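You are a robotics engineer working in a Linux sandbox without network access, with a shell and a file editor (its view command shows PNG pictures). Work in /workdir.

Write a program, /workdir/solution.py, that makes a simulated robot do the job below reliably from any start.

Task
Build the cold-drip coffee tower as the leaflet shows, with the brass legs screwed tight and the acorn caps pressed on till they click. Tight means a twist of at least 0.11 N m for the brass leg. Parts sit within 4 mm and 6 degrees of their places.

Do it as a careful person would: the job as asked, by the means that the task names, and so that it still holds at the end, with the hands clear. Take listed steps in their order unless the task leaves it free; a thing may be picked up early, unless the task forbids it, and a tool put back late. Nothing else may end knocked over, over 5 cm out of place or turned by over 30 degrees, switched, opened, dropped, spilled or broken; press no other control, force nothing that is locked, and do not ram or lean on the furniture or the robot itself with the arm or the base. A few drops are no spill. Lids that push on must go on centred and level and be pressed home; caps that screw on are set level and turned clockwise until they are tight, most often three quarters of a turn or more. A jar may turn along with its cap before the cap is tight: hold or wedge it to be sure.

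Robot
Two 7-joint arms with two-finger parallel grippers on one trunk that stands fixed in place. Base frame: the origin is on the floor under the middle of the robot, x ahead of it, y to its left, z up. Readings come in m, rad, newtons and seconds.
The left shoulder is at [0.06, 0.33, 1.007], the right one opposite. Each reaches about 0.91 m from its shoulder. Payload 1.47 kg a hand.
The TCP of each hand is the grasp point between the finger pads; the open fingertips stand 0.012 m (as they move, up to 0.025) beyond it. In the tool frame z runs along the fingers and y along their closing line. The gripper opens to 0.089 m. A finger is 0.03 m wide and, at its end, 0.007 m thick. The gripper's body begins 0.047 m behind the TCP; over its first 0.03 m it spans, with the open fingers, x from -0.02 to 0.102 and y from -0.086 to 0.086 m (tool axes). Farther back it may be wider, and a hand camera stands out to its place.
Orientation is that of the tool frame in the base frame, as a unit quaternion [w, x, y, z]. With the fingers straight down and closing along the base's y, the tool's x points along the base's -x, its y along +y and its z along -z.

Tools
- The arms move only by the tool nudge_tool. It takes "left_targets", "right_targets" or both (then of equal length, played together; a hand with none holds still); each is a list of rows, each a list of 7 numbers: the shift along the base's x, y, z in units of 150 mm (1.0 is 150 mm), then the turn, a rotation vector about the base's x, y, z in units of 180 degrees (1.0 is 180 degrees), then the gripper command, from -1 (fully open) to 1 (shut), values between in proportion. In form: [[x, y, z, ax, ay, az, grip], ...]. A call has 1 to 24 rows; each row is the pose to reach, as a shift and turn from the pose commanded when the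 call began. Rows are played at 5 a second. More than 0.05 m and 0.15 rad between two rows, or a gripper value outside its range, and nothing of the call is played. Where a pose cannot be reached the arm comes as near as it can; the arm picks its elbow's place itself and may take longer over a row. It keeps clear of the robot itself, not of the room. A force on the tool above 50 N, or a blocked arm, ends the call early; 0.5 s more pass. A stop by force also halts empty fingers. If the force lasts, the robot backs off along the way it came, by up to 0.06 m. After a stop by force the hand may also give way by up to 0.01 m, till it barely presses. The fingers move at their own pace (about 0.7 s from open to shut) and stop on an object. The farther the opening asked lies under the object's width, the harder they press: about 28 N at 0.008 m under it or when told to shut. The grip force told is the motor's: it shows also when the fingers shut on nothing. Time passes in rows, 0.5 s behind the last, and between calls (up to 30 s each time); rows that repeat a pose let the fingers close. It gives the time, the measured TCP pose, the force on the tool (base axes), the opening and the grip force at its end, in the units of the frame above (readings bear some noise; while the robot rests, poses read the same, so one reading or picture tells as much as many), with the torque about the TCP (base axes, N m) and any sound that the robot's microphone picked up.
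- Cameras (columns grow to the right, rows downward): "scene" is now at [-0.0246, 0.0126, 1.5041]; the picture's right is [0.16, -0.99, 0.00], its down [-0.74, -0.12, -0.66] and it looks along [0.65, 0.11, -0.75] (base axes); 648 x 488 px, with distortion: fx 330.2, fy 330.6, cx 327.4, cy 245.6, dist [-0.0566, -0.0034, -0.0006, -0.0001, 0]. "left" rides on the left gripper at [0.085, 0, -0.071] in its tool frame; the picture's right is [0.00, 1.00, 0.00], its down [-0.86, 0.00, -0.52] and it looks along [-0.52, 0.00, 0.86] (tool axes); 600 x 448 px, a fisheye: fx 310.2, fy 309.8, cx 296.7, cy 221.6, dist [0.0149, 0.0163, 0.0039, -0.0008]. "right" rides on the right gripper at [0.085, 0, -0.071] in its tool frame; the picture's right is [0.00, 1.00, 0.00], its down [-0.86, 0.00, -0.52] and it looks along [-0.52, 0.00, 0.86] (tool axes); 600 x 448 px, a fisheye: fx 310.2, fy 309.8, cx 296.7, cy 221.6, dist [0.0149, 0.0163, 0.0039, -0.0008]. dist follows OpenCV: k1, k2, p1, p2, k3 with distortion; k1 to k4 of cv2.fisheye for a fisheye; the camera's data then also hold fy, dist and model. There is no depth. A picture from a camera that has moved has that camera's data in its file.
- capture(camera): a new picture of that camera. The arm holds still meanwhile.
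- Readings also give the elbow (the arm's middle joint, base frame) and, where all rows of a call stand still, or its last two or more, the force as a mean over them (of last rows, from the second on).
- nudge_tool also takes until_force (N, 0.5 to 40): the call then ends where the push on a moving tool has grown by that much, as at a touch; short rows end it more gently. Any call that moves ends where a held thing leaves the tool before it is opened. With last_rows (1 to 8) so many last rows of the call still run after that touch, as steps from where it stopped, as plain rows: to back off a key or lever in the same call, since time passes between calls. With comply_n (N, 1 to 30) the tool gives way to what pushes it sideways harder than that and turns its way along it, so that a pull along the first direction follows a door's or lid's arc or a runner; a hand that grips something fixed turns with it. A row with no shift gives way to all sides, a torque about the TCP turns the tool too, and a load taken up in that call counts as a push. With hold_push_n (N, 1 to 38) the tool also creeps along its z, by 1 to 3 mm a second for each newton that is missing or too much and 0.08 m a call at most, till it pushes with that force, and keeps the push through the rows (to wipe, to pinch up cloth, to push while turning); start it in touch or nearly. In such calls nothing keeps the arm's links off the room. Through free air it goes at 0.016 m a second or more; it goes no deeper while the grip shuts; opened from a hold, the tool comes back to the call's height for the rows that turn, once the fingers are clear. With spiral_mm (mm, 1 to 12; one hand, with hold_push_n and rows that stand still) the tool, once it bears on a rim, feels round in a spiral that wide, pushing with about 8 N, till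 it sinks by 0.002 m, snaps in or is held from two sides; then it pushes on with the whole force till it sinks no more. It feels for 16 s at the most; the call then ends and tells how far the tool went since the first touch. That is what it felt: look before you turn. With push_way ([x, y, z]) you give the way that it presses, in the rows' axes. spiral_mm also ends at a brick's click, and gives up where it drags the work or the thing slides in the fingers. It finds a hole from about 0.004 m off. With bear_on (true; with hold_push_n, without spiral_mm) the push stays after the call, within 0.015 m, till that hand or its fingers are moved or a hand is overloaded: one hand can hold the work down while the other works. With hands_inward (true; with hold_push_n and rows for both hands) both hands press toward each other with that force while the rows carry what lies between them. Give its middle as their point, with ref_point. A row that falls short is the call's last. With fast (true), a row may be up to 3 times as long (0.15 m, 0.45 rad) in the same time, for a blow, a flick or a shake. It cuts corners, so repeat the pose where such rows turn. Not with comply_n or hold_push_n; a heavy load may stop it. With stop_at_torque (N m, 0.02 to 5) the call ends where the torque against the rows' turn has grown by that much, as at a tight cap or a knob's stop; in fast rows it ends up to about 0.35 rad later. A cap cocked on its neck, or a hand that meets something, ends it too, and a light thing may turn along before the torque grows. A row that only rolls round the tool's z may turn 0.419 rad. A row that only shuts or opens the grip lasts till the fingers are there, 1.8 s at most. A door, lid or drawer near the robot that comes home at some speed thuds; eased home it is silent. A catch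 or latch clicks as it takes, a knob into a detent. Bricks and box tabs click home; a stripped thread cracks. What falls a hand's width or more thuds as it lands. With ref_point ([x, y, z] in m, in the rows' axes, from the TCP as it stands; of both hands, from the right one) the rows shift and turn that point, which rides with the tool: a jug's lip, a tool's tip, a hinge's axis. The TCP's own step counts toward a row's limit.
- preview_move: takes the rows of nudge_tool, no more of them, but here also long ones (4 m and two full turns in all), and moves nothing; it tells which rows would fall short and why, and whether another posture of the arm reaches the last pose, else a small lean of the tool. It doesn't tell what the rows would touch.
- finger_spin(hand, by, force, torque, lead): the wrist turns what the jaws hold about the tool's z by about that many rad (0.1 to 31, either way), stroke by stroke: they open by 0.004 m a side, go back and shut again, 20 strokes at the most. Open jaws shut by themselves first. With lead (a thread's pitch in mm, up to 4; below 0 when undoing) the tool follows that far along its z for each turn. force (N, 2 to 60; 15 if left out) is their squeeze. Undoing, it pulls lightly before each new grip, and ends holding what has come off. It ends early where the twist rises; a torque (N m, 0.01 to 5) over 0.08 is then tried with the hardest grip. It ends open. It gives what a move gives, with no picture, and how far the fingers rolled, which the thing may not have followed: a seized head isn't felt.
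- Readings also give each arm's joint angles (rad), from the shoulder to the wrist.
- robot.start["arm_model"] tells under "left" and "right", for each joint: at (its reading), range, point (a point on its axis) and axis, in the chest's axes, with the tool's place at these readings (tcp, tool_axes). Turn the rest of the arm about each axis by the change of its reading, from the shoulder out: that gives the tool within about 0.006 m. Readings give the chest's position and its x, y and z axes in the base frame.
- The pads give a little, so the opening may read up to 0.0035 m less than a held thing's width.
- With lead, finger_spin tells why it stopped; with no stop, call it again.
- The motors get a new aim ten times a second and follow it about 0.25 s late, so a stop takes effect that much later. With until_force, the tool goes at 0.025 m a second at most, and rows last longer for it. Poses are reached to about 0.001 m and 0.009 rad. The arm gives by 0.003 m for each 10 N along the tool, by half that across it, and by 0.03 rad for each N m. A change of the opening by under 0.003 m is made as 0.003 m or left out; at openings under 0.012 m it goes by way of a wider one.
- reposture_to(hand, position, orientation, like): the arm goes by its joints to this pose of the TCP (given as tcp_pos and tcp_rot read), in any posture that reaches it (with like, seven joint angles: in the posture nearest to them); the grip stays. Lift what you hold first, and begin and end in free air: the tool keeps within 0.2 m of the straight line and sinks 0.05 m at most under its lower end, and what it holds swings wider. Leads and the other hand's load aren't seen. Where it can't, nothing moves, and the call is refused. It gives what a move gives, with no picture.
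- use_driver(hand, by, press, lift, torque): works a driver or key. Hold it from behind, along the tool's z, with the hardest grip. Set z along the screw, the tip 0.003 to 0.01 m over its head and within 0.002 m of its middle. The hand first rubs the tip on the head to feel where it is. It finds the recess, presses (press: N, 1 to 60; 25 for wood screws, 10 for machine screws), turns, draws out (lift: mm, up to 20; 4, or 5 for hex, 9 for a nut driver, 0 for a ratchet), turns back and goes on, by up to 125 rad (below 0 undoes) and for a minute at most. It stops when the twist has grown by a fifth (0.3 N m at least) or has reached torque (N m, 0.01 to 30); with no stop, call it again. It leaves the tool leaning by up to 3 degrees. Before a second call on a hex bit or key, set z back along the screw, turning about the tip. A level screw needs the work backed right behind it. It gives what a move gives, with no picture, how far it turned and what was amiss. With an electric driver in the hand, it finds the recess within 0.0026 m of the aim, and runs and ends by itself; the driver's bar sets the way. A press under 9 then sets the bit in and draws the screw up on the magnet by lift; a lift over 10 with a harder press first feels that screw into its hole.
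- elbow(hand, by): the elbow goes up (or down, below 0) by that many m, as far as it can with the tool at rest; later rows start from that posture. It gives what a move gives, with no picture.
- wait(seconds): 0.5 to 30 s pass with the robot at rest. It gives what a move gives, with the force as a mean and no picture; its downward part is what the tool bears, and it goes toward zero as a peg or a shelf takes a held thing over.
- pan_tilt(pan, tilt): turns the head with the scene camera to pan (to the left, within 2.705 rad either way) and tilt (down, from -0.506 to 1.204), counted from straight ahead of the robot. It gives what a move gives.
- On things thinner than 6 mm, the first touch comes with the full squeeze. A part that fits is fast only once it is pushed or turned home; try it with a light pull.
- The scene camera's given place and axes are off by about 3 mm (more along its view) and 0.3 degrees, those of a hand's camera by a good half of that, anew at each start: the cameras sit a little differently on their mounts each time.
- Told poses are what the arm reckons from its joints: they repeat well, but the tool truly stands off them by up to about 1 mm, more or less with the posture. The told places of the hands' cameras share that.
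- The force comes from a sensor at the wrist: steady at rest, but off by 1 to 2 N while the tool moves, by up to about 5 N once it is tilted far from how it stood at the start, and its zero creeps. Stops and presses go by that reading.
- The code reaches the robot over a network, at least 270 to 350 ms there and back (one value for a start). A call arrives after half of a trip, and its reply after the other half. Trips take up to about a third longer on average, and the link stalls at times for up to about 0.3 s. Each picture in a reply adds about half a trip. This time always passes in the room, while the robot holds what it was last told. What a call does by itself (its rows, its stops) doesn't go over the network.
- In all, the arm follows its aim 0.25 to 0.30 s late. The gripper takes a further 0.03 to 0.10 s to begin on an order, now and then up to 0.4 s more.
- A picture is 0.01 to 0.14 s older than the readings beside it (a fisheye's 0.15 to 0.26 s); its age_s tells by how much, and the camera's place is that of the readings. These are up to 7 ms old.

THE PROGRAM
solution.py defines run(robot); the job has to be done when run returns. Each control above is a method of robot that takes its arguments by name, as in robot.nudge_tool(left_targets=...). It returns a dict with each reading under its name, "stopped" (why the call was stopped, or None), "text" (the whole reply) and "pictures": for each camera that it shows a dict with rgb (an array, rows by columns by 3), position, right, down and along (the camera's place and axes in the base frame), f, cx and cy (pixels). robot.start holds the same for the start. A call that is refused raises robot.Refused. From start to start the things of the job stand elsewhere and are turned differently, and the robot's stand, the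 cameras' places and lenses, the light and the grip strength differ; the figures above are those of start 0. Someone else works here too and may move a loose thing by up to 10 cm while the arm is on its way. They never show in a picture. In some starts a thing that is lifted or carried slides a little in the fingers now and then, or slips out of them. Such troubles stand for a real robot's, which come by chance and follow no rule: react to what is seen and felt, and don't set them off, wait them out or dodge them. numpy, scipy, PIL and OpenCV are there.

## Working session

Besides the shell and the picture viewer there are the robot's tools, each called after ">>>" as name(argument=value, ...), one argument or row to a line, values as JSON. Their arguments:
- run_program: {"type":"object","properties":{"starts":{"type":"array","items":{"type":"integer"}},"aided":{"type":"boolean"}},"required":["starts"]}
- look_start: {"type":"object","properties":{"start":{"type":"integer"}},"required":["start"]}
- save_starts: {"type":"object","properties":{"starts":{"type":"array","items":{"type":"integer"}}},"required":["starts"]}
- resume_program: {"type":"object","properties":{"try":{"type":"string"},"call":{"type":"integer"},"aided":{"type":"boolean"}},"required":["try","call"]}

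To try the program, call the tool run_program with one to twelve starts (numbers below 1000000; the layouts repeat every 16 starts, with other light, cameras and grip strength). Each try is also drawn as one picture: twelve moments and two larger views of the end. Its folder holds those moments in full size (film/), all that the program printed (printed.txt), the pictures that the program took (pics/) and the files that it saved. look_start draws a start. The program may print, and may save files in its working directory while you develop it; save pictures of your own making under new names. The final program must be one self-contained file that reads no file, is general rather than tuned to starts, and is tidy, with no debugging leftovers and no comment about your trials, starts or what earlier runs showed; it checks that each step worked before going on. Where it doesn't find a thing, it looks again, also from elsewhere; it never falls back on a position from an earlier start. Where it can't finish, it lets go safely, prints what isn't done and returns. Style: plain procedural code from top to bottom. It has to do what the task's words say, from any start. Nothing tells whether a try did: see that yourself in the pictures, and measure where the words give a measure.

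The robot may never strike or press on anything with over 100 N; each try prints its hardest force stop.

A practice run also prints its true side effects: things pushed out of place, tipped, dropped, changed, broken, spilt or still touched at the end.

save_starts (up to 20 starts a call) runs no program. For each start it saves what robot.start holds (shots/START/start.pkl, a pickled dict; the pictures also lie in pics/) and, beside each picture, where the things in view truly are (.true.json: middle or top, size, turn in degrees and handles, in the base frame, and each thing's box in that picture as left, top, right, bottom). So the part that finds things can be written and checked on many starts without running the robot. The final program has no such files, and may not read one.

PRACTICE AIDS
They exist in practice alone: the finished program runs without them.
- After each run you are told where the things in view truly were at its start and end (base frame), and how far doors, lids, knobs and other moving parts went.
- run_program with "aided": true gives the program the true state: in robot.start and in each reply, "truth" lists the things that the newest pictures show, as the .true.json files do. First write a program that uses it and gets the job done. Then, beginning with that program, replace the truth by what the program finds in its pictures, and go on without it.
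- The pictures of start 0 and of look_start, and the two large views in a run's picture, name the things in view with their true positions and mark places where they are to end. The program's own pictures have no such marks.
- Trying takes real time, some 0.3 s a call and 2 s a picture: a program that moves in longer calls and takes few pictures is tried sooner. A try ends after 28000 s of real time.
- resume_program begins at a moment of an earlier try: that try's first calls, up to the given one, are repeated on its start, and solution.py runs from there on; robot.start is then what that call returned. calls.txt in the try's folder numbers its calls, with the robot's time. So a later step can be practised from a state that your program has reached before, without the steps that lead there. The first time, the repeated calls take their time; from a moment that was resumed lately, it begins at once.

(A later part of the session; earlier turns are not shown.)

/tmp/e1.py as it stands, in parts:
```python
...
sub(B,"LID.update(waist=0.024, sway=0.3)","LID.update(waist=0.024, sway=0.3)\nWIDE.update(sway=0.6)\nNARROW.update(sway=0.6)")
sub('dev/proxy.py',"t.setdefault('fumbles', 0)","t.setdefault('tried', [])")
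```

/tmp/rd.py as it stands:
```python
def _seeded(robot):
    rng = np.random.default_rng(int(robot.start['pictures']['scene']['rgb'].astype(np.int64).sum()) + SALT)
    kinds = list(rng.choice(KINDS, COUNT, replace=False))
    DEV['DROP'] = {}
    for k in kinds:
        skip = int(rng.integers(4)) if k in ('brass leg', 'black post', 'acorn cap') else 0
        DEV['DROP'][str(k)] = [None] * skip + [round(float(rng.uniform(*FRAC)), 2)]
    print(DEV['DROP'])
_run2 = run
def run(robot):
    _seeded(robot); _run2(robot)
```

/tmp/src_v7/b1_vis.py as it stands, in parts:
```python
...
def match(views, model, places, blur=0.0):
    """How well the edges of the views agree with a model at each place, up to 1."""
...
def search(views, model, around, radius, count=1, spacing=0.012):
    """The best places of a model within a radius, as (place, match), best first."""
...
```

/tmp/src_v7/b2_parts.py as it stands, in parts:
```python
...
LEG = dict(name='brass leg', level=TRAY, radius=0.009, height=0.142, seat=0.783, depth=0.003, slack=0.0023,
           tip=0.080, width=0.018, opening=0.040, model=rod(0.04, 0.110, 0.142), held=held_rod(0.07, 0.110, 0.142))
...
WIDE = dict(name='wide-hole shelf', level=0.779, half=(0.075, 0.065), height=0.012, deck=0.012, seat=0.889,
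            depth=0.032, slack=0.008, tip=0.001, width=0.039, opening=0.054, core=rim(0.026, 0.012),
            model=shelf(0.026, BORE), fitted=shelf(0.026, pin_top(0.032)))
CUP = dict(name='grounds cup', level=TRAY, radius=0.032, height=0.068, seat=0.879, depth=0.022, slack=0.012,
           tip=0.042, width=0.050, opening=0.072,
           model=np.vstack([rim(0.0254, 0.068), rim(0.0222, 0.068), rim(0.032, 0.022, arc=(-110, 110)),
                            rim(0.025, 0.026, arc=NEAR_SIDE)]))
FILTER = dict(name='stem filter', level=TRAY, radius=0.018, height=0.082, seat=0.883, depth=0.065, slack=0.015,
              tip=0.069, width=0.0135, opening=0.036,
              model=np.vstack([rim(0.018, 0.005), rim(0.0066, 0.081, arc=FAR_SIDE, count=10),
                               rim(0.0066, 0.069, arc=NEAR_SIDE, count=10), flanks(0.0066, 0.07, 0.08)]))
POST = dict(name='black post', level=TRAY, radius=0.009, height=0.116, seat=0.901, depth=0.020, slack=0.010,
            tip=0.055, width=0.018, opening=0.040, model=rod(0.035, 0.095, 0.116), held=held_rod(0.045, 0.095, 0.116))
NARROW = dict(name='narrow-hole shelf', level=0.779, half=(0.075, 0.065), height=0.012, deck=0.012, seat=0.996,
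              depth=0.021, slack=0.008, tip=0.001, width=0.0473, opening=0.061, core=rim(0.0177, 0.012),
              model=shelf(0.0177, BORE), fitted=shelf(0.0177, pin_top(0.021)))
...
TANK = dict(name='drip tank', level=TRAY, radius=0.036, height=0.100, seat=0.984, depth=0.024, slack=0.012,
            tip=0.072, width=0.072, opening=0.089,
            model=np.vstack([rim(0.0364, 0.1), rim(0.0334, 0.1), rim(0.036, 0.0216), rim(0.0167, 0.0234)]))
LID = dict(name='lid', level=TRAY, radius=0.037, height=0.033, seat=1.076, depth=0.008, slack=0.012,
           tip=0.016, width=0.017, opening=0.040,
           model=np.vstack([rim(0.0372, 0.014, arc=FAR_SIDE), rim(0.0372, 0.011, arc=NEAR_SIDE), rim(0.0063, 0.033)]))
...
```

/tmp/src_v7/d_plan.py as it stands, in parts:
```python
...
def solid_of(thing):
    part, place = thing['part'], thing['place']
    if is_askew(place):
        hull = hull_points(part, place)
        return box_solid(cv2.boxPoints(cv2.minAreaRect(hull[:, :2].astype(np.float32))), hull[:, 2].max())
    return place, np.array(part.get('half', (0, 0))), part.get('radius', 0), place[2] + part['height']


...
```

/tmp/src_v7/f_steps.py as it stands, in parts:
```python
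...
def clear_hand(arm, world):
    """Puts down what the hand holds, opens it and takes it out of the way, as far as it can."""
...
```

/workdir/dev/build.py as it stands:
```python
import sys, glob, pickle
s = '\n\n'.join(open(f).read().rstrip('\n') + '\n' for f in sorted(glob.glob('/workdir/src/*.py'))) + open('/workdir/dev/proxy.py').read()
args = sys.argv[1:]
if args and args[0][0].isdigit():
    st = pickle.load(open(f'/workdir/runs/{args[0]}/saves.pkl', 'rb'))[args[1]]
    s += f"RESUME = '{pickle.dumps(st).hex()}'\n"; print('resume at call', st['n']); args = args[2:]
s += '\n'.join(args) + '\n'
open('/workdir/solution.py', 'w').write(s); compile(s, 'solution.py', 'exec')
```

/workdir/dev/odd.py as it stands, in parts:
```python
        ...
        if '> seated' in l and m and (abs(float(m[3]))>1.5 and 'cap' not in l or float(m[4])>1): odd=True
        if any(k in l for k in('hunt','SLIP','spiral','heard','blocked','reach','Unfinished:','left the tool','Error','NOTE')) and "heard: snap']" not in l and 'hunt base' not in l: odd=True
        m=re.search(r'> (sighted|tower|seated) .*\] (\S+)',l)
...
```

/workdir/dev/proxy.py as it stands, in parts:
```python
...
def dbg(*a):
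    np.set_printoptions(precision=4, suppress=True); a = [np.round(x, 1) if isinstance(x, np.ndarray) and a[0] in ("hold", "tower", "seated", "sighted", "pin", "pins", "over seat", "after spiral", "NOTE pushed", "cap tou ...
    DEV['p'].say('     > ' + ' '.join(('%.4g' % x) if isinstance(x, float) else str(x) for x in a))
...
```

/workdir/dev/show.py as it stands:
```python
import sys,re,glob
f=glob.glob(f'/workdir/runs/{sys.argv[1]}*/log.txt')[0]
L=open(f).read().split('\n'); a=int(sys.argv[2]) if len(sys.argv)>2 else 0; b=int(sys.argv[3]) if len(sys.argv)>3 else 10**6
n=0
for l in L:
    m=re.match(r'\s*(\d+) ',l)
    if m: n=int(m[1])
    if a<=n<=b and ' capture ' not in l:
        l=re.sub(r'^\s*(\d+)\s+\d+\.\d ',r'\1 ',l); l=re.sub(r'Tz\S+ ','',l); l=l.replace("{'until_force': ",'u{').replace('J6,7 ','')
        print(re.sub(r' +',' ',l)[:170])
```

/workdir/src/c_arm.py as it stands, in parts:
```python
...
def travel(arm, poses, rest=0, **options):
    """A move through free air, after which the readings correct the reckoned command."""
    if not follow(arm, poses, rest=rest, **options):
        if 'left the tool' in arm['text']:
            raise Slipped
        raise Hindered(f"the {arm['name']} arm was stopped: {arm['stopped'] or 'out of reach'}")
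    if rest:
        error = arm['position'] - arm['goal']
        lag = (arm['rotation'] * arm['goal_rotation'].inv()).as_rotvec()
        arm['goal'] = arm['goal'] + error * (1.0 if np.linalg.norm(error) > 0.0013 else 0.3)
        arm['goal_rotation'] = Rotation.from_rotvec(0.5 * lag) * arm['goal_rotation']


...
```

```bash
cd /workdir && cat /tmp/ed.py; sed -i "s#^E='src/e_handle.py'.*#import os; os.chdir('/workdir/src'); E='e_handle.py'; F='f_steps.py'; D='d_plan.py'; B='b2_parts.py'; C='c_arm.py'#; s#sub('dev/proxy.py'#sub('../dev/proxy.py'#" /tmp/e1.py && python3 /tmp/e1.py && grep -n "part\['opening'\]\|LEG\['opening'\]" src/*.py; python3 dev/final.py
```

```text
def sub(f,a,b):
    f='/workdir/src/'+f; s=open(f).read(); assert s.count(a)==1,(f,a,s.count(a)); open(f,'w').write(s.replace(a,b))
src/d_plan.py:126:    points = hand_points(part['opening'])
src/e_handle.py:78:    return min(FULL_OPENING, part['opening'] + width - part['width'])
1578 lines
```

```bash
cd /workdir && cat >> /tmp/rd.py <<'EOF'
_fit = fit
def fit(arm, world, thing, host, *a):
    try: _fit(arm, world, thing, host, *a)
    except Hindered: raise
    except Unfinished as p:
        if any(thing['part'] is q for q in (LEG, WIDE, POST, NARROW)): raise
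        print('FAILED', p); dbg('Unfinished:', p); clear_hand(arm, world)
        gone = [t for t in world['things'] if t is thing or (t['part'] is FILTER and thing['part'] is CUP) or (t['part'] is LID and thing['part'] is TANK)]
        world['fixtures'] += [solid_of(t) for t in gone]
        world['things'][:] = [t for t in world['things'] if not any(t is g for g in gone)]
EOF
python3 dev/build.py "SALT=2; COUNT=4; FRAC=(0.08,0.48); KINDS=['brass leg','black post','carafe','grounds cup','stem filter','drip tank','acorn cap','lid']" "$(cat /tmp/rd.py)"
```

```text
(no output)
```

>>> run_program(
  starts=[13,14,16,17,18,20,21,22],
  aided=true,
)

```text
start 13: the program ran to its end; ended at 2022 s after 618 calls; force stops 0; side effects: none; picture: runs/040_start13/film.png
truly, at the start (base frame, m): coffee tower base middle [0.652, 0.204, 0.77], turned -148.0 degrees; wide-hole shelf middle [0.593, 0.525, 0.785], turned -90.0 degrees; narrow-hole shelf middle [0.757, 0.526, 0.785], turned -90.0 degrees; black post middle [0.525, 0.01, 0.819], turned -90.0 degrees; black post middle [0.605, 0.01, 0.819], turned -90.0 degrees; black post middle [0.685, 0.01, 0.819], turned -90.0 degrees; black post middle [0.765, 0.01, 0.819], turned -90.0 degrees; cold brew carafe middle [0.53, -0.168, 0.801], turned -90.0 degrees; grounds cup middle [0.64, -0.178, 0.795], turned -90.0 degrees; stem filter middle [0.585, -0.092, 0.802], turned -90.0 degrees; drip tank middle [0.76, -0.165, 0.811], turned -90.0 degrees; drip tank lid middle [0.723, -0.064, 0.777], turned -90.0 degrees; brass leg middle [0.556, 0.389, 0.832], turned -90.0 degrees; brass leg middle [0.636, 0.39, 0.832], turned -90.0 degrees; brass leg middle [0.716, 0.39, 0.832], turned -90.0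 degrees; brass leg middle [0.796, 0.39, 0.832], turned -90.0 degrees
truly, at the end (base frame, m): coffee tower base middle [0.565, 0.183, 0.77], turned -147.0 degrees; wide-hole shelf middle [0.565, 0.183, 0.895], turned -147.0 degrees; narrow-hole shelf middle [0.757, 0.526, 0.785], turned -90.0 degrees; black post middle [0.525, 0.01, 0.819], turned -90.0 degrees; black post middle [0.552, -0.009, 0.77], turned -41.0 degrees; black post middle [0.64, 0.174, 0.959], turned -78.0 degrees; black post middle [0.588, 0.255, 0.959], turned -68.0 degrees; cold brew carafe middle [0.566, 0.185, 0.822], turned -105.0 degrees; grounds cup middle [0.565, 0.183, 0.913], turned -57.0 degrees; stem filter middle [0.565, 0.184, 0.924], turned 3.0 degrees; drip tank middle [0.76, -0.165, 0.811], turned -90.0 degrees; drip tank lid middle [0.723, -0.064, 0.777], turned -90.0 degrees; brass leg middle [0.64, 0.174, 0.85], turned -113.0 degrees; brass leg middle [0.588, 0.255, 0.85], turned -104.0 degrees; brass leg middle [0.542, 0.112, 0.85], turned -129.0 degrees; brass leg middle [0.49, 0.193, 0.85], turned -105.0 degrees
{'brass leg': [None, None, 0.45], 'stem filter': [0.2], 'carafe': [0.31], 'black post': [None, None, 0.1]}
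Stopped: the black post cannot be found.
Not done: set posts, lay narrow shelf, press caps, set tank, set lid

start 14: the program ran to its end; ended at 1769 s after 631 calls; force stops 0; side effects: none; picture: runs/040_start14/film.png
truly, at the start (base frame, m): coffee tower base middle [0.677, 0.079, 0.77], turned -118.0 degrees; wide-hole shelf middle [0.533, 0.414, 0.785], turned -99.0 degrees; narrow-hole shelf middle [0.695, 0.387, 0.785], turned -99.0 degrees; black post middle [0.469, -0.131, 0.819], turned -86.0 degrees; black post middle [0.549, -0.125, 0.819], turned -86.0 degrees; black post middle [0.629, -0.119, 0.819], turned -86.0 degrees; black post middle [0.708, -0.113, 0.819], turned -86.0 degrees; cold brew carafe middle [0.488, -0.308, 0.801], turned -86.0 degrees; grounds cup middle [0.598, -0.31, 0.795], turned -86.0 degrees; stem filter middle [0.537, -0.228, 0.802], turned -86.0 degrees; drip tank middle [0.717, -0.288, 0.811], turned -86.0 degrees; drip tank lid middle [0.672, -0.19, 0.777], turned -86.0 degrees; brass leg middle [0.473, 0.286, 0.832], turned -99.0 degrees; brass leg middle [0.552, 0.273, 0.832], turned -99.0 degrees; brass leg middle [0.631, 0.26, 0.832], turned -99.0 degrees; brass leg middle [0.71, 0.247, 0.832], turned -99.0 degrees
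truly, at the end (base frame, m): coffee tower base middle [0.515, 0.076, 0.77], turned -117.0 degrees; wide-hole shelf middle [0.515, 0.076, 0.895], turned 63.0 degrees; narrow-hole shelf middle [0.516, 0.076, 1.002], turned 63.0 degrees; black post middle [0.446, 0.046, 0.959], turned -67.0 degrees; black post middle [0.532, 0.003, 0.959], turned -96.0 degrees; black post middle [0.499, 0.149, 0.959], turned -47.0 degrees; black post middle [0.584, 0.107, 0.959], turned -64.0 degrees; cold brew carafe middle [0.516, 0.076, 0.819], turned -24.0 degrees; grounds cup middle [0.515, 0.076, 0.913], turned -33.0 degrees; stem filter middle [0.515, 0.076, 0.924], turned 35.0 degrees; drip tank middle [0.516, 0.077, 1.034], turned -47.0 degrees; drip tank lid middle [0.794, 0.034, 0.772], turned -106.0 degrees; brass leg middle [0.532, 0.003, 0.85], turned -129.0 degrees; brass leg middle [0.584, 0.107, 0.85], turned -109.0 degrees; brass leg middle [0.446, 0.046, 0.85], turned -121.0 degrees; brass leg middle [0.498, 0.15, 0.85], turned -108.0 degrees
{'lid': [0.37], 'grounds cup': [0.46], 'acorn cap': [None, 0.21], 'stem filter': [0.29]}
FAILED there is no room for the hand at the acorn cap
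FAILED the lid cannot be found
The tower is built.

start 16: the program ran to its end; ended at 2686 s after 968 calls; force stops 0; side effects: none; picture: runs/040_start16/film.png
truly, at the start (base frame, m): coffee tower base middle [0.63, 0.106, 0.77], turned -114.0 degrees; wide-hole shelf middle [0.526, 0.47, 0.785], turned -100.0 degrees; narrow-hole shelf middle [0.688, 0.442, 0.785], turned -100.0 degrees; black post middle [0.459, -0.145, 0.819], turned -76.0 degrees; black post middle [0.537, -0.125, 0.819], turned -76.0 degrees; black post middle [0.614, -0.106, 0.819], turned -76.0 degrees; black post middle [0.692, -0.086, 0.819], turned -76.0 degrees; cold brew carafe middle [0.508, -0.316, 0.801], turned -76.0 degrees; grounds cup middle [0.617, -0.299, 0.795], turned -76.0 degrees; stem filter middle [0.592, -0.227, 0.802], turned 55.0 degrees; drip tank middle [0.73, -0.257, 0.811], turned -76.0 degrees; drip tank lid middle [0.669, -0.168, 0.777], turned -76.0 degrees; brass leg middle [0.466, 0.343, 0.832], turned -100.0 degrees; brass leg middle [0.544, 0.329, 0.832], turned -100.0 degrees; brass leg middle [0.623, 0.315, 0.832], turned -100.0 degrees; brass leg middle [0.702, 0.302, 0.832], turned -100.0 degrees
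truly, at the end (base frame, m): coffee tower base middle [0.49, 0.096, 0.77], turned -113.0 degrees; wide-hole shelf middle [0.489, 0.095, 0.895], turned 67.0 degrees; narrow-hole shelf middle [0.491, 0.096, 1.002], turned 67.0 degrees; black post middle [0.424, 0.062, 0.959], turned -54.0 degrees; black post middle [0.512, 0.023, 0.959], turned -155.0 degrees; black post middle [0.469, 0.168, 0.959], turned -38.0 degrees; black post middle [0.557, 0.13, 0.959], turned -53.0 degrees; cold brew carafe middle [0.49, 0.096, 0.819], turned -10.0 degrees; grounds cup middle [0.49, 0.095, 0.913], turned 52.0 degrees; stem filter middle [0.614, -0.246, 0.773], turned 97.0 degrees; drip tank middle [0.492, 0.097, 1.034], turned -36.0 degrees; drip tank lid middle [0.492, 0.097, 1.093], turned -100.0 degrees; brass leg middle [0.512, 0.023, 0.85], turned -136.0 degrees; brass leg middle [0.557, 0.13, 0.85], turned -121.0 degrees; brass leg middle [0.423, 0.061, 0.85], turned -134.0 degrees; brass leg middle [0.469, 0.168, 0.85], turned -113.0 degrees
{'lid': [0.39], 'stem filter': [0.31], 'grounds cup': [0.28], 'black post': [None, None, 0.13]}
FAILED the stem filter could not be fitted
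The tower is built.

start 17: the program ran to its end; ended at 2101 s after 727 calls; force stops 0; side effects: none; picture: runs/040_start17/film.png
truly, at the start (base frame, m): coffee tower base middle [0.716, 0.061, 0.77], turned 80.0 degrees; wide-hole shelf middle [0.614, 0.386, 0.785], turned -82.0 degrees; narrow-hole shelf middle [0.776, 0.408, 0.785], turned -82.0 degrees; black post middle [0.56, -0.18, 0.819], turned -82.0 degrees; black post middle [0.639, -0.168, 0.819], turned -82.0 degrees; black post middle [0.718, -0.156, 0.819], turned -82.0 degrees; black post middle [0.797, -0.145, 0.819], turned -82.0 degrees; cold brew carafe middle [0.591, -0.355, 0.801], turned -82.0 degrees; grounds cup middle [0.701, -0.349, 0.795], turned -82.0 degrees; stem filter middle [0.691, -0.258, 0.802], turned -101.0 degrees; drip tank middle [0.818, -0.318, 0.811], turned -82.0 degrees; drip tank lid middle [0.767, -0.224, 0.777], turned -82.0 degrees; brass leg middle [0.594, 0.247, 0.832], turned -82.0 degrees; brass leg middle [0.673, 0.257, 0.832], turned -82.0 degrees; brass leg middle [0.752, 0.268, 0.832], turned -82.0 degrees; brass leg middle [0.832, 0.278, 0.832], turned -82.0 degrees
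truly, at the end (base frame, m): coffee tower base middle [0.597, 0.04, 0.77], turned 78.0 degrees; wide-hole shelf middle [0.597, 0.04, 0.895], turned -102.0 degrees; narrow-hole shelf middle [0.597, 0.039, 1.002], turned -102.0 degrees; black post middle [0.538, -0.007, 0.959], turned -65.0 degrees; black post middle [0.632, -0.026, 0.959], turned -74.0 degrees; black post middle [0.561, 0.107, 0.959], turned -76.0 degrees; black post middle [0.656, 0.087, 0.959], turned -61.0 degrees; cold brew carafe middle [0.598, 0.04, 0.819], turned 156.0 degrees; grounds cup middle [0.597, 0.039, 0.913], turned -45.0 degrees; stem filter middle [0.597, 0.039, 0.924], turned -73.0 degrees; drip tank middle [0.598, 0.039, 1.034], turned -48.0 degrees; drip tank lid middle [0.654, -0.101, 0.772], turned 93.0 degrees; brass leg middle [0.632, -0.026, 0.85], turned -104.0 degrees; brass leg middle [0.655, 0.087, 0.85], turned -96.0 degrees; brass leg middle [0.538, -0.007, 0.85], turned -110.0 degrees; brass leg middle [0.561, 0.107, 0.85], turned -100.0 degrees
{'acorn cap': [None, 0.44], 'lid': [0.41], 'black post': [None, 0.47], 'carafe': [0.31]}
FAILED there is no room for the hand at the acorn cap
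FAILED the lid cannot be found
The tower is built.

start 18: the program ran to its end; ended at 892 s after 227 calls; force stops 0; side effects: none; picture: runs/040_start18/film.png
truly, at the start (base frame, m): coffee tower base middle [0.702, 0.135, 0.77], turned 109.0 degrees; wide-hole shelf middle [0.552, 0.441, 0.785], turned -83.0 degrees; narrow-hole shelf middle [0.715, 0.462, 0.785], turned -83.0 degrees; black post middle [0.529, -0.04, 0.819], turned -92.0 degrees; black post middle [0.609, -0.042, 0.819], turned -92.0 degrees; black post middle [0.689, -0.044, 0.819], turned -92.0 degrees; black post middle [0.769, -0.047, 0.819], turned -92.0 degrees; cold brew carafe middle [0.528, -0.218, 0.801], turned -92.0 degrees; grounds cup middle [0.638, -0.231, 0.795], turned -92.0 degrees; stem filter middle [0.586, -0.143, 0.802], turned -92.0 degrees; drip tank middle [0.758, -0.222, 0.811], turned -92.0 degrees; drip tank lid middle [0.725, -0.12, 0.777], turned -92.0 degrees; brass leg middle [0.532, 0.301, 0.832], turned -83.0 degrees; brass leg middle [0.611, 0.311, 0.832], turned -83.0 degrees; brass leg middle [0.691, 0.322, 0.832], turned -83.0 degrees; brass leg middle [0.77, 0.332, 0.832], turned -83.0 degrees
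truly, at the end (base frame, m): coffee tower base middle [0.561, 0.131, 0.77], turned 111.0 degrees; wide-hole shelf middle [0.552, 0.441, 0.785], turned -83.0 degrees; narrow-hole shelf middle [0.715, 0.462, 0.785], turned -83.0 degrees; black post middle [0.53, -0.04, 0.819], turned -91.0 degrees; black post middle [0.609, -0.043, 0.819], turned -93.0 degrees; black post middle [0.689, -0.044, 0.819], turned -92.0 degrees; black post middle [0.769, -0.047, 0.819], turned -92.0 degrees; cold brew carafe middle [0.575, -0.199, 0.801], turned 38.0 degrees; grounds cup middle [0.638, -0.231, 0.795], turned -92.0 degrees; stem filter middle [0.586, -0.143, 0.802], turned -92.0 degrees; drip tank middle [0.758, -0.222, 0.811], turned -92.0 degrees; drip tank lid middle [0.725, -0.12, 0.777], turned -92.0 degrees; brass leg middle [0.626, 0.093, 0.85], turned -98.0 degrees; brass leg middle [0.537, 0.059, 0.85], turned -107.0 degrees; brass leg middle [0.585, 0.202, 0.85], turned -92.0 degrees; brass leg middle [0.495, 0.168, 0.85], turned -99.0 degrees
{'acorn cap': [0.29], 'drip tank': [0.18], 'carafe': [0.46], 'lid': [0.16]}
Stopped: the right arm was stopped: out of reach.
The right hand stays where it is: the right arm was stopped: out of reach.
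Stopped: the right arm was stopped: out of reach.
The right hand stays where it is: the right arm was stopped: out of reach.
Stopped: the right arm was stopped: out of reach.
The right hand stays where it is: the right arm was stopped: out of reach.
Not done: set carafe, lay wide shelf, set cup, set filter, set posts, lay narrow shelf, press caps, set tank, set lid

start 20: the program ran to its end; ended at 1551 s after 438 calls; force stops 0; side effects: none; picture: runs/040_start20/film.png
truly, at the start (base frame, m): coffee tower base middle [0.702, 0.07, 0.77], turned 11.0 degrees; wide-hole shelf middle [0.611, 0.45, 0.785], turned -92.0 degrees; narrow-hole shelf middle [0.775, 0.443, 0.785], turned -92.0 degrees; black post middle [0.574, -0.12, 0.819], turned -86.0 degrees; black post middle [0.654, -0.114, 0.819], turned -86.0 degrees; black post middle [0.734, -0.108, 0.819], turned -86.0 degrees; black post middle [0.814, -0.103, 0.819], turned -86.0 degrees; cold brew carafe middle [0.592, -0.297, 0.801], turned -86.0 degrees; grounds cup middle [0.702, -0.299, 0.795], turned -86.0 degrees; stem filter middle [0.641, -0.217, 0.802], turned -86.0 degrees; drip tank middle [0.821, -0.278, 0.811], turned -86.0 degrees; drip tank lid middle [0.777, -0.18, 0.777], turned -86.0 degrees; brass leg middle [0.567, 0.316, 0.832], turned -92.0 degrees; brass leg middle [0.647, 0.312, 0.832], turned -92.0 degrees; brass leg middle [0.727, 0.309, 0.832], turned -92.0 degrees; brass leg middle [0.807, 0.306, 0.832], turned -92.0 degrees
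truly, at the end (base frame, m): coffee tower base middle [0.59, 0.05, 0.77], turned 11.0 degrees; wide-hole shelf middle [0.59, 0.05, 0.895], turned -169.0 degrees; narrow-hole shelf middle [0.775, 0.443, 0.785], turned -92.0 degrees; black post middle [0.574, -0.12, 0.819], turned -86.0 degrees; black post middle [0.616, -0.029, 0.794], turned -38.0 degrees; black post middle [0.655, 0.013, 0.959], turned -74.0 degrees; black post middle [0.638, 0.108, 0.959], turned -66.0 degrees; cold brew carafe middle [0.589, 0.052, 0.819], turned 21.0 degrees; grounds cup middle [0.59, 0.049, 0.913], turned -53.0 degrees; stem filter middle [0.583, -0.071, 0.77], turned -154.0 degrees; drip tank middle [0.821, -0.278, 0.811], turned -86.0 degrees; drip tank lid middle [0.777, -0.18, 0.777], turned -86.0 degrees; brass leg middle [0.656, 0.014, 0.85], turned -110.0 degrees; brass leg middle [0.638, 0.108, 0.85], turned -102.0 degrees; brass leg middle [0.542, -0.008, 0.85], turned 163.0 degrees; brass leg middle [0.524, 0.086, 0.85], turned -111.0 degrees
{'brass leg': [None, None, 0.43], 'carafe': [0.32], 'stem filter': [0.38], 'black post': [None, None, 0.2]}
FAILED the stem filter cannot be found
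Stopped: the black post cannot be found.
Not done: set posts, lay narrow shelf, press caps, set tank, set lid

start 21: the program ran to its end; ended at 2355 s after 796 calls; force stops 0; side effects: none; picture: runs/040_start21/film.png
truly, at the start (base frame, m): coffee tower base middle [0.633, 0.114, 0.77], turned -146.0 degrees; wide-hole shelf middle [0.525, 0.457, 0.785], turned -89.0 degrees; narrow-hole shelf middle [0.689, 0.46, 0.785], turned -89.0 degrees; black post middle [0.469, -0.091, 0.819], turned -84.0 degrees; black post middle [0.549, -0.083, 0.819], turned -84.0 degrees; black post middle [0.628, -0.074, 0.819], turned -84.0 degrees; black post middle [0.708, -0.065, 0.819], turned -84.0 degrees; cold brew carafe middle [0.494, -0.268, 0.801], turned -84.0 degrees; grounds cup middle [0.604, -0.266, 0.795], turned -84.0 degrees; stem filter middle [0.54, -0.186, 0.802], turned -84.0 degrees; drip tank middle [0.722, -0.24, 0.811], turned -84.0 degrees; drip tank lid middle [0.674, -0.143, 0.777], turned -84.0 degrees; brass leg middle [0.489, 0.32, 0.832], turned -89.0 degrees; brass leg middle [0.569, 0.321, 0.832], turned -89.0 degrees; brass leg middle [0.649, 0.323, 0.832], turned -89.0 degrees; brass leg middle [0.729, 0.324, 0.832], turned -89.0 degrees
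truly, at the end (base frame, m): coffee tower base middle [0.531, 0.113, 0.77], turned -148.0 degrees; wide-hole shelf middle [0.531, 0.113, 0.895], turned -147.0 degrees; narrow-hole shelf middle [0.531, 0.113, 1.002], turned -147.0 degrees; black post middle [0.508, 0.041, 0.959], turned -74.0 degrees; black post middle [0.456, 0.122, 0.959], turned 5.0 degrees; black post middle [0.606, 0.104, 0.959], turned -95.0 degrees; black post middle [0.554, 0.185, 0.959], turned -60.0 degrees; cold brew carafe middle [0.531, 0.113, 0.819], turned -60.0 degrees; grounds cup middle [0.604, -0.123, 0.794], turned -120.0 degrees; stem filter middle [0.54, -0.186, 0.802], turned -84.0 degrees; drip tank middle [0.531, 0.114, 1.034], turned -59.0 degrees; drip tank lid middle [0.532, 0.115, 1.093], turned 44.0 degrees; brass leg middle [0.605, 0.104, 0.85], turned -106.0 degrees; brass leg middle [0.507, 0.042, 0.85], turned -115.0 degrees; brass leg middle [0.554, 0.185, 0.85], turned -102.0 degrees; brass leg middle [0.456, 0.123, 0.85], turned -110.0 degrees
{'stem filter': [0.11], 'lid': [0.39], 'drip tank': [0.4], 'grounds cup': [0.35]}
FAILED the grounds cup could not be fitted
FAILED there is no room for the hand at the acorn cap
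The tower is built.

start 22: the program ran to its end; ended at 2470 s after 890 calls; force stops 0; side effects: none; picture: runs/040_start22/film.png
truly, at the start (base frame, m): coffee tower base middle [0.662, 0.001, 0.77], turned 127.0 degrees; wide-hole shelf middle [0.492, 0.349, 0.785], turned -90.0 degrees; narrow-hole shelf middle [0.656, 0.35, 0.785], turned -90.0 degrees; black post middle [0.479, -0.214, 0.819], turned -88.0 degrees; black post middle [0.559, -0.211, 0.819], turned -88.0 degrees; black post middle [0.638, -0.207, 0.819], turned -88.0 degrees; black post middle [0.718, -0.204, 0.819], turned -88.0 degrees; cold brew carafe middle [0.491, -0.392, 0.801], turned -88.0 degrees; grounds cup middle [0.602, -0.397, 0.795], turned -88.0 degrees; stem filter middle [0.543, -0.313, 0.802], turned -88.0 degrees; drip tank middle [0.721, -0.379, 0.811], turned -88.0 degrees; drip tank lid middle [0.68, -0.28, 0.777], turned -88.0 degrees; brass leg middle [0.454, 0.212, 0.832], turned -90.0 degrees; brass leg middle [0.534, 0.213, 0.832], turned -90.0 degrees; brass leg middle [0.614, 0.213, 0.832], turned -90.0 degrees; brass leg middle [0.694, 0.214, 0.832], turned -90.0 degrees
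truly, at the end (base frame, m): coffee tower base middle [0.516, -0.003, 0.77], turned 132.0 degrees; wide-hole shelf middle [0.516, -0.003, 0.895], turned 132.0 degrees; narrow-hole shelf middle [0.516, -0.003, 1.002], turned -48.0 degrees; black post middle [0.441, 0.008, 0.959], turned -83.0 degrees; black post middle [0.519, -0.078, 0.959], turned -54.0 degrees; black post middle [0.513, 0.073, 0.959], turned -53.0 degrees; black post middle [0.59, -0.014, 0.959], turned -71.0 degrees; cold brew carafe middle [0.516, -0.003, 0.819], turned -43.0 degrees; grounds cup middle [0.517, -0.003, 0.913], turned -44.0 degrees; stem filter middle [0.518, -0.003, 0.924], turned -54.0 degrees; drip tank middle [0.517, -0.003, 1.034], turned -94.0 degrees; drip tank lid middle [0.518, -0.003, 1.093], turned -74.0 degrees; brass leg middle [0.59, -0.014, 0.85], turned -105.0 degrees; brass leg middle [0.519, -0.078, 0.85], turned -115.0 degrees; brass leg middle [0.513, 0.073, 0.85], turned -105.0 degrees; brass leg middle [0.441, 0.008, 0.85], turned -116.0 degrees
{'acorn cap': [None, None, None, 0.32], 'carafe': [0.33], 'drip tank': [0.26], 'lid': [0.26]}
The tower is built.
```

```bash
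cd /workdir && cat > dev/rec.py <<'EOF'
"""Short account of each mishap: rec.py RUNGLOB [section] [max lines]"""
import re,sys,glob
want=sys.argv[2] if len(sys.argv)>2 else ''; most=int(sys.argv[3]) if len(sys.argv)>3 else 22
for f in sorted(glob.glob(f'/workdir/runs/{sys.argv[1]}/log.txt')):
    sec=''; n=0; S={}
    for l in open(f):
        m=re.match(r'\s*(\d+) ',l)
        if m: n=int(m[1])
        if '=====' in l: sec=l.split()[2]; continue
        if any(k_ in l for k_ in ('hunt','closer','NOTE','Unfinished','Error','left the tool','out of reach')) and 'twist' not in l and 'hunt base' not in l:
            l=re.sub(r'np.float64|array|\s+>|TRUE-est','',l); l=re.sub(r'(\.\d{3})\d+',r'\1',l); l=re.sub(r'[(),]','',l).replace('0.','.')
            S.setdefault(sec,[]).append(f"{n} "+re.sub(r' +',' ',l.strip())[:140])
    for sec,L in S.items():
        if want=='':
            print(f.split('/')[-2][-7:],sec,'hunts',sum(' hunt ' in l and 'askew' not in l for l in L),'asides',sum('aside' in l for l in L),'REAL'*any('left the' in l for l in L),[l for l in L if 'Unfinished' in l][:1] or '')
        elif re.search(want,sec):
            print('##',f.split('/')[-2],sec); print('\n'.join(L[:most]))
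EOF
python3 dev/rec.py '040*'
```

```text
start13 leg2 hunts 1 asides 0  
start13 set_carafe hunts 10 asides 9  
start13 set_filter hunts 2 asides 1  
start13 ost2 hunts 3 asides 0  ['614 Unfinished: the black post cannot be found']
start14 set_cup hunts 3 asides 2  
start14 set_filter hunts 1 asides 0  
start14 ost3 hunts 0 asides 0  
start14 ost1 hunts 0 asides 0  
start14 cap3 hunts 1 asides 0  ['501 Unfinished: there is no room for the hand at the acorn cap']
start14 set_lid hunts 3 asides 0  ['628 Unfinished: the lid cannot be found']
start16 lay_wide_shelf hunts 0 asides 0  
start16 set_cup hunts 1 asides 0  
start16 set_filter hunts 11 asides 11  ['499 Unfinished: the stem filter could not be fitted']
start16 ost2 hunts 3 asides 2  
start16 cap4 hunts 2 asides 1  
start16 set_lid hunts 8 asides 0  
start17 set_carafe hunts 3 asides 1 REAL 
start17 ost3 hunts 5 asides 2  
start17 cap3 hunts 1 asides 0  ['562 Unfinished: there is no room for the hand at the acorn cap']
start17 cap1 hunts 1 asides 0  
start17 set_lid hunts 6 asides 0  ['724 Unfinished: the lid cannot be found']
start18 set_carafe hunts 2 asides 1  ['213 Unfinished: the right arm was stopped: out of reach']
start20 leg2 hunts 1 asides 0  
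start20 set_carafe hunts 2 asides 1  
start20 set_filter hunts 4 asides 0  ['349 Unfinished: the stem filter cannot be found']
start20 ost2 hunts 3 asides 0  ['434 Unfinished: the black post cannot be found']
start21 set_cup hunts 11 asides 0  ['375 Unfinished: the grounds cup could not be fitted']
start21 ost3 hunts 0 asides 0  
start21 cap3 hunts 0 asides 0  ['518 Unfinished: there is no room for the hand at the acorn cap']
start21 set_tank hunts 3 asides 2  
start21 set_lid hunts 6 asides 0 REAL 
start22 set_carafe hunts 2 asides 1  
start22 set_cup hunts 0 asides 0  
start22 ost4 hunts 0 asides 0  
start22 ost3 hunts 0 asides 0  
start22 ost2 hunts 0 asides 0  
start22 lay_narrow_shelf hunts 0 asides 0  
start22 cap1 hunts 8 asides 2 REAL 
start22 set_tank hunts 5 asides 3  
start22 set_lid hunts 2 asides 1  
```

```bash
cd /workdir && python3 dev/rec.py 040_start13 'ost2|set_carafe' 16; python3 dev/rec.py 040_start20 'ost2|set_filter' 16;  python3 dev/rec.py 040_start14 'cap3|set_lid' 12; python3 dev/rec.py 040_start17 'cap' 6;  python3 dev/rec.py 040_start21 'cap3|set_cup' 7; grep -h -B1 "no room" runs/040*/log.txt | grep plan | cut -c1-200
```

```text
## 040_start13 set_carafe
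205 NOTE dropped carafe .31 [ .542 -.042 .999]
210 hunt carafe .476 [ .541 -.087 .761 . ]
210 hunt askew .672 [ .542 -.062 .772 . .327 -.027] ' -.1 -.3 -.8 tilt 19 est 19'
214 closer [.64 [ . -. -.] 19] -.3 -.3 -.4 tilt 19 est 19
214 NOTE askew [[.54 -.095 .858 1.486 .335] .052 True .046 [.54 -.094 .858 -1.655 -.3] .052 True .049]
223 NOTE aside [ .648 -.107 .855 -.140 .009] [ .530 -.168 .761 . ] .026 177
226 NOTE down [-.467 -.373 19.243]
231 hunt carafe .484 [ .650 -.134 .761 . ]
231 hunt askew .679 [ .649 -.109 .773 . .350 -.014] ' -.9 .8 -.1 tilt 20 est 20'
235 closer [.66 [ . -. -1.] 20] -1.1 1.0 .4 tilt 20 est 20
235 NOTE askew [[.648 -.143 .858 1.531 .355] .052 True .005 [.648 -.142 .858 -1.611 -.3] .052 True .008]
244 NOTE aside [ .648 -.107 .852 -.140 .011] [ .530 -.168 .761 . ] .027 177
247 NOTE down [ .654 -.261 19.301]
252 hunt carafe .506 [ .646 -.135 .761 . ]
252 hunt askew .673 [ .649 -.111 .773 . .329 -.073] ' .1 .3 -.7 tilt 19 est 19'
256 closer [.67 [. . .] 19] -.2 .2 -1.1 tilt 19 est 19
## 040_start13 ost2
593 NOTE dropped black post .1 [.587 .038 .940]
598 hunt black post .306 [.498 .055 .755 . ]
598 hunt askew .635 [ .672 .019 .930 . -.220 -.404] ' -9.5 142.0 -23.2 tilt 0 est 26'
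602 closer [.35 [27. 23. 43.] 21] -36.4 119.1 -65.9 tilt 0 est 21
604 hunt black post .386 [ .521 -.032 .761 . ]
604 hunt askew .665 [.384 .106 .933 . 1.339 .287] ' 128.4 -4.5 -125.7 tilt 0 est 79'
608 closer [.41 [ 3. 33. -19.] 49] 125.2 -73.3 -106.5 tilt 0 est 49
610 hunt black post .323 [.550 .170 .901 . ]
610 hunt askew .710 [.361 .116 .947 . .546 .813] ' 123.5 -79.5 -161.1 tilt 0 est 56'
614 closer [.46 [ -4. 4. -14.] 62] 19.4 125.1 -7.2 tilt 0 est 62
614 Unfinished: the black post cannot be found
## 040_start20 set_filter
315 NOTE dropped stem filter .38 [ .619 -.102 1.007]
320 hunt stem filter .305 [ .655 -.144 .761 . ]
320 hunt askew .564 [ .606 -.105 .760 . -1.261 -.909] ' .5 1.6 8.7 tilt 102 est 89'
324 closer [.51 [ . 3. 11.] 97] .4 -1.7 -2.4 tilt 102 est 97
324 NOTE askew [[.606 -.099 .79 -.901 .0] .036 False .439 [.614 -.108 .794 2.241 .5] .036 False .443]
333 hunt stem filter .290 [ .572 -.142 .761 . ]
333 hunt askew .588 [ .568 -.098 .970 . .679 .051] ' 12.4 53.1 -232.0 tilt 102 est 39'
337 closer [.3 [-33. -16. -22.] 33] 45.8 69.5 -209.8 tilt 102 est 33
339 hunt stem filter .318 [.589 .041 .901 . ]
339 hunt askew .459 [ .724 -.098 .907 . -.061 .810] ' -171.4 25.7 -165.6 tilt 102 est 47'
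343 closer [.32 [ 27. -1. -25.] 95] -198.8 26.5 -14.6 tilt 102 est 95
345 hunt stem filter .253 [ .541 -.109 .761 . ]
345 hunt askew .621 [ .371 .162 .902 . -.003 -.834] ' 241.6 -234.1 -159.7 tilt 102 est 48'
349 closer [.31 [22. 19. 25.] 54] 219.8 -252.7 -184.5 tilt 102 est 54
349 Unfinished: the stem filter cannot be found
## 040_start20 ost2
413 NOTE dropped black post .2 [ .616 -.056 .992]
418 hunt black post .274 [.671 .011 .779 . ]
418 hunt askew .674 [ .696 -.118 .936 . -.586 -.219] ' -29.2 99.4 -24.0 tilt 0 est 36'
422 closer [.34 [-24. 5. -79.] 18] -4.8 94.3 55.2 tilt 0 est 18
424 hunt black post .293 [ .784 -.066 .755 . ]
424 hunt askew .570 [ .472 -.124 .750 . 1.276 .123] ' 96.6 6.3 52.0 tilt 0 est 73'
428 closer [.39 [ 16. -29. -35.] 129] 8.7 89.7 86.6 tilt 0 est 129
430 hunt black post .364 [ .792 -.087 .761 . ]
430 hunt askew .685 [ .754 -.089 .937 . -.230 -.261] ' -84.4 89.5 -32.9 tilt 0 est 20'
434 closer [.37 [1. 17. 5.] 18] -94.0 72.5 -83.3 tilt 0 est 18
434 Unfinished: the black post cannot be found
## 040_start14 cap3
496 NOTE dropped acorn cap .21 [ .541 -.104 .977]
501 hunt acorn cap .573 [ .555 -.051 .755 . ]
501 hunt askew []
501 Unfinished: there is no room for the hand at the acorn cap
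## 040_start14 set_lid
611 NOTE dropped lid .37 [ .611 -.085 .992]
616 hunt lid .256 [ .724 -.113 .755 . ]
616 hunt askew .308 [ .717 -.096 .767 . .632 -.363] ' 81.6 14.3 -8.0 tilt 148 est 42'
618 hunt lid .293 [ .453 -.133 .755 . ]
618 hunt askew .421 [ .479 -.150 .826 . .019 -.912] ' 327.9 185.1 -64.7 tilt 148 est 52'
622 closer [.25 [ -2. 19. -61.] 18] 329.8 165.8 -4.1 tilt 148 est 18
624 hunt lid .405 [ .737 -.308 .761 . ]
624 hunt askew .492 [ .625 -.285 .826 . .818 -.005] ' 168.2 331.7 -66.0 tilt 148 est 47'
628 closer [.27 [ 33. -3. -5.] 45] 135.1 361.7 -16.4 tilt 148 est 45
628 Unfinished: the lid cannot be found
## 040_start17 cap3
557 NOTE dropped acorn cap .44 [ .601 -.081 1.055]
562 hunt acorn cap .882 [.634 .043 .779 . ]
562 Unfinished: there is no room for the hand at the acorn cap
## 040_start17 cap1
597 hunt acorn cap .882 [ .601 -.278 .761 . ]
## 040_start21 set_cup
223 NOTE dropped grounds cup .35 [ .574 -.111 .977]
228 hunt grounds cup .311 [ .585 -.107 .761 . ]
228 hunt askew .741 [ .579 -.121 .773 . -.442 .373] ' -.3 -.9 -1.0 tilt 33 est 33'
232 closer [.72 [ . -. -1.] 33] -.4 -.7 -.4 tilt 33 est 33
232 NOTE askew [[.603 -.093 .833 .884 -.3] .05 True .086 [.602 -.094 .833 -2.257 .25] .05 True .115]
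241 hunt grounds cup .369 [ .600 -.096 .761 . ]
241 hunt askew .767 [ .579 -.121 .773 . -.443 .372] ' -.2 -.7 -.7 tilt 33 est 33'
## 040_start21 cap3
518 Unfinished: there is no room for the hand at the acorn cap
     > plan acorn cap 5.466 take [ 0.5555 -0.0514  0.7857  1.9122  0.8   ] put [0.4992 0.1497 1.0402 0.8295 0.8   ] turns 1.4 0
     > plan acorn cap 141.4 take [0.6348 0.0439 0.8101 0.1767 0.35  ] put [0.5613 0.1056 1.0406 0.7154 0.35  ] turns -0.4 0
     > plan acorn cap 18.3 take [ 0.5819 -0.1431  0.7914  1.3439  0.25  ] put [0.6059 0.1037 1.0399 0.6714 0.25  ] turns 1 0
```

```bash
cd /workdir && python3 dev/show.py 040_start18 186 216 | grep -v "hunt\|closer" | cut -c1-200
```

```text
186 r 545.8 -36.1 1010.2 F[0.6, -0.2, 0.1] gap59.5 [1.3, -0.5] 
 > NOTE dropped carafe 0.46 [ 0.5458 -0.0361 1.0102]
 > SLIPPED
187 r 545.8 -36.2 1010.1 F[0.5, -0.1, 0.1] gap73.5 [1.3, -0.5] 
188 r 515.6 -36.2 999.5 F[0.3, -0.1, 0.3] gap73.5 [0.8, 0.0] 
190 r 455.8 43.8 999.5 F[0.4, -0.2, 0.3] gap73.5 [0.8, 0.0] 
192 r 515.5 -21.4 952.9 F[0.3, 0.0, 0.3] gap73.5 [0.7, 0.0] 
194 r 514.7 -140.5 952.5 F[0.1, -0.1, 0.3] gap73.5 [0.6, -0.0] 
 > NOTE askew [([0.593, -0.106, 0.84, -0.948, 0.0], 0.052, True, 0.08), ([0.59, -0.102, 0.843, -0.948, 0.25], 0.052, True, 0.082)]
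196 r 592.5 -106.0 905.3 F[0.4, 0.2, 0.2] gap73.5 [1.1, 1.4] 
 > sighted carafe [ 0. -0.7 1.5 0. 11. 11.1] 0.6601 TRUE-est -0.1 0.6 -1.1 tilt 62 est 61
198 r 593.5 -107.2 905.4 F[0.1, 0.2, 0.0] gap73.5 [1.0, 1.4] 
199 r 593.6 -107.6 840.0 F[0.4, 0.1, 0.0] gap73.5 [0.9, 1.4] u{3} 
200 r 593.6 -107.5 840.4 F[0.5, 0.1, 0.1] gap73.5 [0.9, 1.4] 
 > sighted carafe [-0.4 0.5 -0.5 0. 3.2 -0. ] 0.5412 TRUE-est 0.3 0.2 -0.5 tilt 62 est 62
202 r 593.7 -107.5 840.3 F[0.4, 0.1, 0.1] gap73.5 [0.9, 1.4] 
203 r 593.7 -107.6 840.4 F[0.3, -0.2, 0.2] gap51.1 [0.9, 1.4] 
204 r 593.2 -106.9 880.6 F[0.1, 0.3, -0.8] gap51.1 [1.0, 1.4] 
 > NOTE aside [ 0.5604 -0.1995 0.8428 0.255 1.0744] [ 0.5292 -0.2173 0.761 0. ] 0.0236 198
205 r 560.0 -197.5 960.1 F[0.0, -0.1, -0.4] gap51.1 [0.2, 3.1] 
206 r 560.0 -197.5 960.1 F[0.2, -0.2, -0.3] gap51.1 [0.2, 3.1] u{3} ['right hand out of reach, approached as far as the arm can: row 1 (row 1: joint 5, 7 at its end (1 is
 > NOTE down [ -0.4203 2.0382 117.2639]
207 r 560.1 -197.4 960.4 F[0.1, -0.2, 0.5] gap73.8 [0.2, 3.1] ['heard: thud']
208 r 400.0 -419.9 1100.4 F[0.5, 0.0, 0.1] gap73.8 [-1.6, 2.6] 
209 r 538.6 -194.9 999.9 F[0.1, 0.0, 0.1] gap73.8 [-1.2, 2.6] 
211 r 478.9 -115.5 1000.3 F[0.3, -0.1, 0.3] gap73.8 [-1.1, 2.6] 
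 > plan carafe 0.625 take [ 0.5753 -0.1988 0.8463 -1.1507 0. ] put [0.561 0.1306 0.8643 1.9434 0. ] turns -1.4 1.2
213 r 535.6 -15.8 953.7 F[0.3, 0.2, 0.2] gap73.8 [-1.6, 2.2] ['right hand out of reach, approached as far as the arm can: row 8 (row 8: joint 6 at its end (1 is at the sh
 > Unfinished: the right arm was stopped: out of reach
214 l 399.6 420.2 1099.8 F[-0.7, 0.0, -1.0] gap54.9 [1.5, 0.1] 
215 l 399.6 420.2 1099.8 F[-0.6, 0.1, -0.9] gap54.9 [1.5, 0.1] 
216 r 535.4 -15.7 953.8 F[0.6, 0.1, 0.2] gap88.9 [-1.6, 2.2] 
```

```bash
cd /workdir && python3 dev/rec.py 040_start16 'set_filter' 60 | grep -v "hunt stem\|hunt askew" | head -17; python3 dev/show.py 040_start21 233 256 | grep -v "hunt\|closer" | cut -c1-130; python3 dev/rec.py 040_start16 set_lid 12;  grep -n "carafe" runs/040_start13/log.txt | tail -5 | cut -c1-170; grep -A8 "hold carafe" runs/040_start13/log.txt | tail -8 | cut -c1-150
```

```text
## 040_start16 set_filter
267 NOTE dropped stem filter .31 [ .556 -.114 1.006]
276 closer [.64 [ . -2. -6.] 97] .1 .5 1.6 tilt 98 est 97
276 NOTE askew [[.574 -.24 .788 -.433 .0] .036 False .097 [.574 -.24 .788 2.709 .0] .036 False .101]
285 NOTE aside [ .572 -.252 .791 .149 .067] [ .592 -.226 .761 . ] .012 100
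288 NOTE down [ .382 .281 -2.968]
297 closer [.58 [-. -. -3.] 97] -.1 -.0 1.4 tilt 98 est 97
297 NOTE askew [[.575 -.252 .789 .137 .0] .036 False .096 [.569 -.253 .791 .137 .25] .036 False .101]
306 NOTE aside [ .572 -.252 .791 .149 .049] [ .592 -.226 .761 . ] .012 100
309 NOTE down [ .469 -.490 -2.524]
318 closer [.6 [-. -. -3.] 97] -.1 .2 1.0 tilt 98 est 97
318 NOTE askew [[.575 -.253 .789 .154 .0] .036 False .095 [.569 -.254 .792 .154 .25] .036 False .1]
327 NOTE aside [ .573 -.252 .791 .149 .056] [ .592 -.226 .761 . ] .012 100
330 NOTE down [-.476 .381 -2.598]
339 closer [.58 [ . . -2.] 97] .2 .2 1.2 tilt 98 est 97
339 NOTE askew [[.575 -.252 .789 .149 .0] .036 False .095 [.569 -.253 .792 .149 .25] .036 False .1]
348 NOTE aside [ .573 -.252 .791 .149 .060] [ .592 -.226 .761 . ] .012 100
233 r 603.0 -93.2 907.4 F[0.7, 0.2, 0.9] gap72.1 [1.6, -0.3] 
 > sighted grounds cup [ 0.3 0.6 -1.2 0. 12.9 -13.2] 0.5597 TRUE-est -0.3 -0.9 0.5 tilt 33 est 32
235 r 602.2 -93.2 907.7 F[1.0, 0.6, 0.7] gap72.1 [1.6, -0.3] 
236 r 601.9 -92.9 868.6 F[0.8, 0.1, 0.7] gap72.1 [1.5, -0.3] u{3} row 10 (right hand): TOUCH 
237 r 602.0 -93.8 929.0 F[0.7, 0.5, 0.9] gap72.1 [1.6, -0.3] 
238 r 561.7 -107.7 1000.3 F[1.1, 1.0, 0.1] gap72.1 [0.8, 0.0] 
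240 r 501.8 -27.5 999.4 F[1.2, 0.8, 0.1] gap72.1 [0.8, -0.0] 
242 r 530.8 -47.6 941.4 F[1.0, 0.7, 0.4] gap72.1 [0.6, 0.1] 
244 r 531.1 -167.5 942.0 F[0.9, 1.0, 0.2] gap72.1 [0.6, -0.0] 
 > NOTE askew [([0.598, -0.099, 0.829, -2.261, 0.0], 0.05, True, 0.114), ([0.602, -0.094, 0.832, -2.261, 0.25], 0.05, True, 0.115)
246 r 570.4 -128.4 911.8 F[1.1, 0.6, 0.4] gap72.1 [1.0, 1.7] 
247 r 598.3 -98.3 910.2 F[1.1, 0.2, 0.4] gap72.1 [1.1, 2.7] 
 > sighted grounds cup [-0.6 -0. 0.1 0. 5.5 -1.5] 0.7363 TRUE-est 0.5 -0.4 -0.5 tilt 33 est 33
249 r 598.4 -99.1 910.2 F[0.9, 0.4, 0.3] gap72.1 [1.1, 2.7] 
250 r 599.0 -99.1 874.1 F[0.9, 0.7, 0.8] gap72.1 [1.0, 2.7] u{3} row 10 (right hand): TOUCH 
251 r 598.2 -99.2 934.6 F[0.9, 0.5, 0.1] gap72.1 [1.1, 2.7] 
252 r 575.6 -103.9 971.8 F[1.2, 0.7, 0.3] gap72.1 [1.1, 1.3] 
253 r 559.7 -107.5 999.9 F[1.3, 0.7, -0.2] gap72.1 [0.8, 0.0] 
255 r 499.7 -27.7 999.9 F[1.1, 0.7, 0.0] gap72.1 [0.8, -0.0] 
## 040_start16 set_lid
873 NOTE dropped lid .39 [ .586 -.042 1.035]
878 hunt lid .693 [ .573 -.046 .755 . ]
878 hunt askew .743 [ .573 -.047 .754 . -.112 -.025] ' .1 -.0 4.1 tilt 8 est 7'
890 hunt lid .779 [ .573 -.046 .755 . ]
899 hunt lid .785 [ .574 -.046 .755 . ]
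909 hunt lid .772 [ .575 -.045 .755 . ]
919 hunt lid .779 [ .575 -.045 .755 . ]
929 hunt lid .764 [ .575 -.045 .755 . ]
938 hunt lid .78 [ .576 -.045 .755 . ]
948 hunt lid .775 [ .576 -.044 .755 . ]
584:     > sighted carafe [-0.7 -1.2  0.   0. ] 0.5399 TRUE-est 1.0 2.9 z-1.0 tilt 4
589:     > sighted carafe [-0.1 -0.   0.   0. ] 0.437 TRUE-est 1.1 2.9 z-1.0 tilt 4
594:     > hold carafe [-0.3  0.2 -0.2  0.  -1.8] 0.4145 [ 0.6  0.2  2.8  0.  -1.1] 0.4666 TRUE-est 2.2 1.1 z-0.6 tilt 4
597:     > hold carafe [-0.4  0.  -0.8  0.  -3. ] 0.5243 [1.  0.3 3.6 0.  1.2] 0.6532 TRUE-est 1.8 1.6 z0.1 tilt 4
606:     > seated carafe [-1.1 -1.   0.   0. ] 0.5952 TRUE-est 1.3 3.2 z-1.0 tilt 5
 415 1506.1 r 566.6 183.0 883.9 F[0.5, 1.8, -1.0] Tz0.0 gap51.4 J6,7 [1.1, 0.4] {'until_force': 4}  
 416 1507.4 r 566.6 183.4 883.9 F[0.5, 1.7, -1.0] Tz-0.01 gap51.4 J6,7 [1.2, 0.4]   
 417 1508.9 r 566.6 183.0 875.6 F[0.6, 1.4, -1.0] Tz-0.01 gap51.4 J6,7 [1.1, 0.4] {'until_force': 4}  
 418 1511.3 r 566.0 183.2 866.8 F[0.2, 1.7, -0.3] Tz0.0 gap51.4 J6,7 [1.1, 0.4] {'until_force': 4} row 7 (right hand): TOUCH 
     > over seat [-0.3  0.1 -0.4]
 419 1513.0 r 566.0 183.2 866.8 F[0.3, 1.7, -0.3] Tz0.0 gap73.3 J6,7 [1.1, 0.4]   
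 420 1514.9 r 566.0 183.3 903.8 F[0.4, 1.6, -0.3] Tz-0.02 gap73.3 J6,7 [1.2, 0.4]   
 421 capture right #117
```

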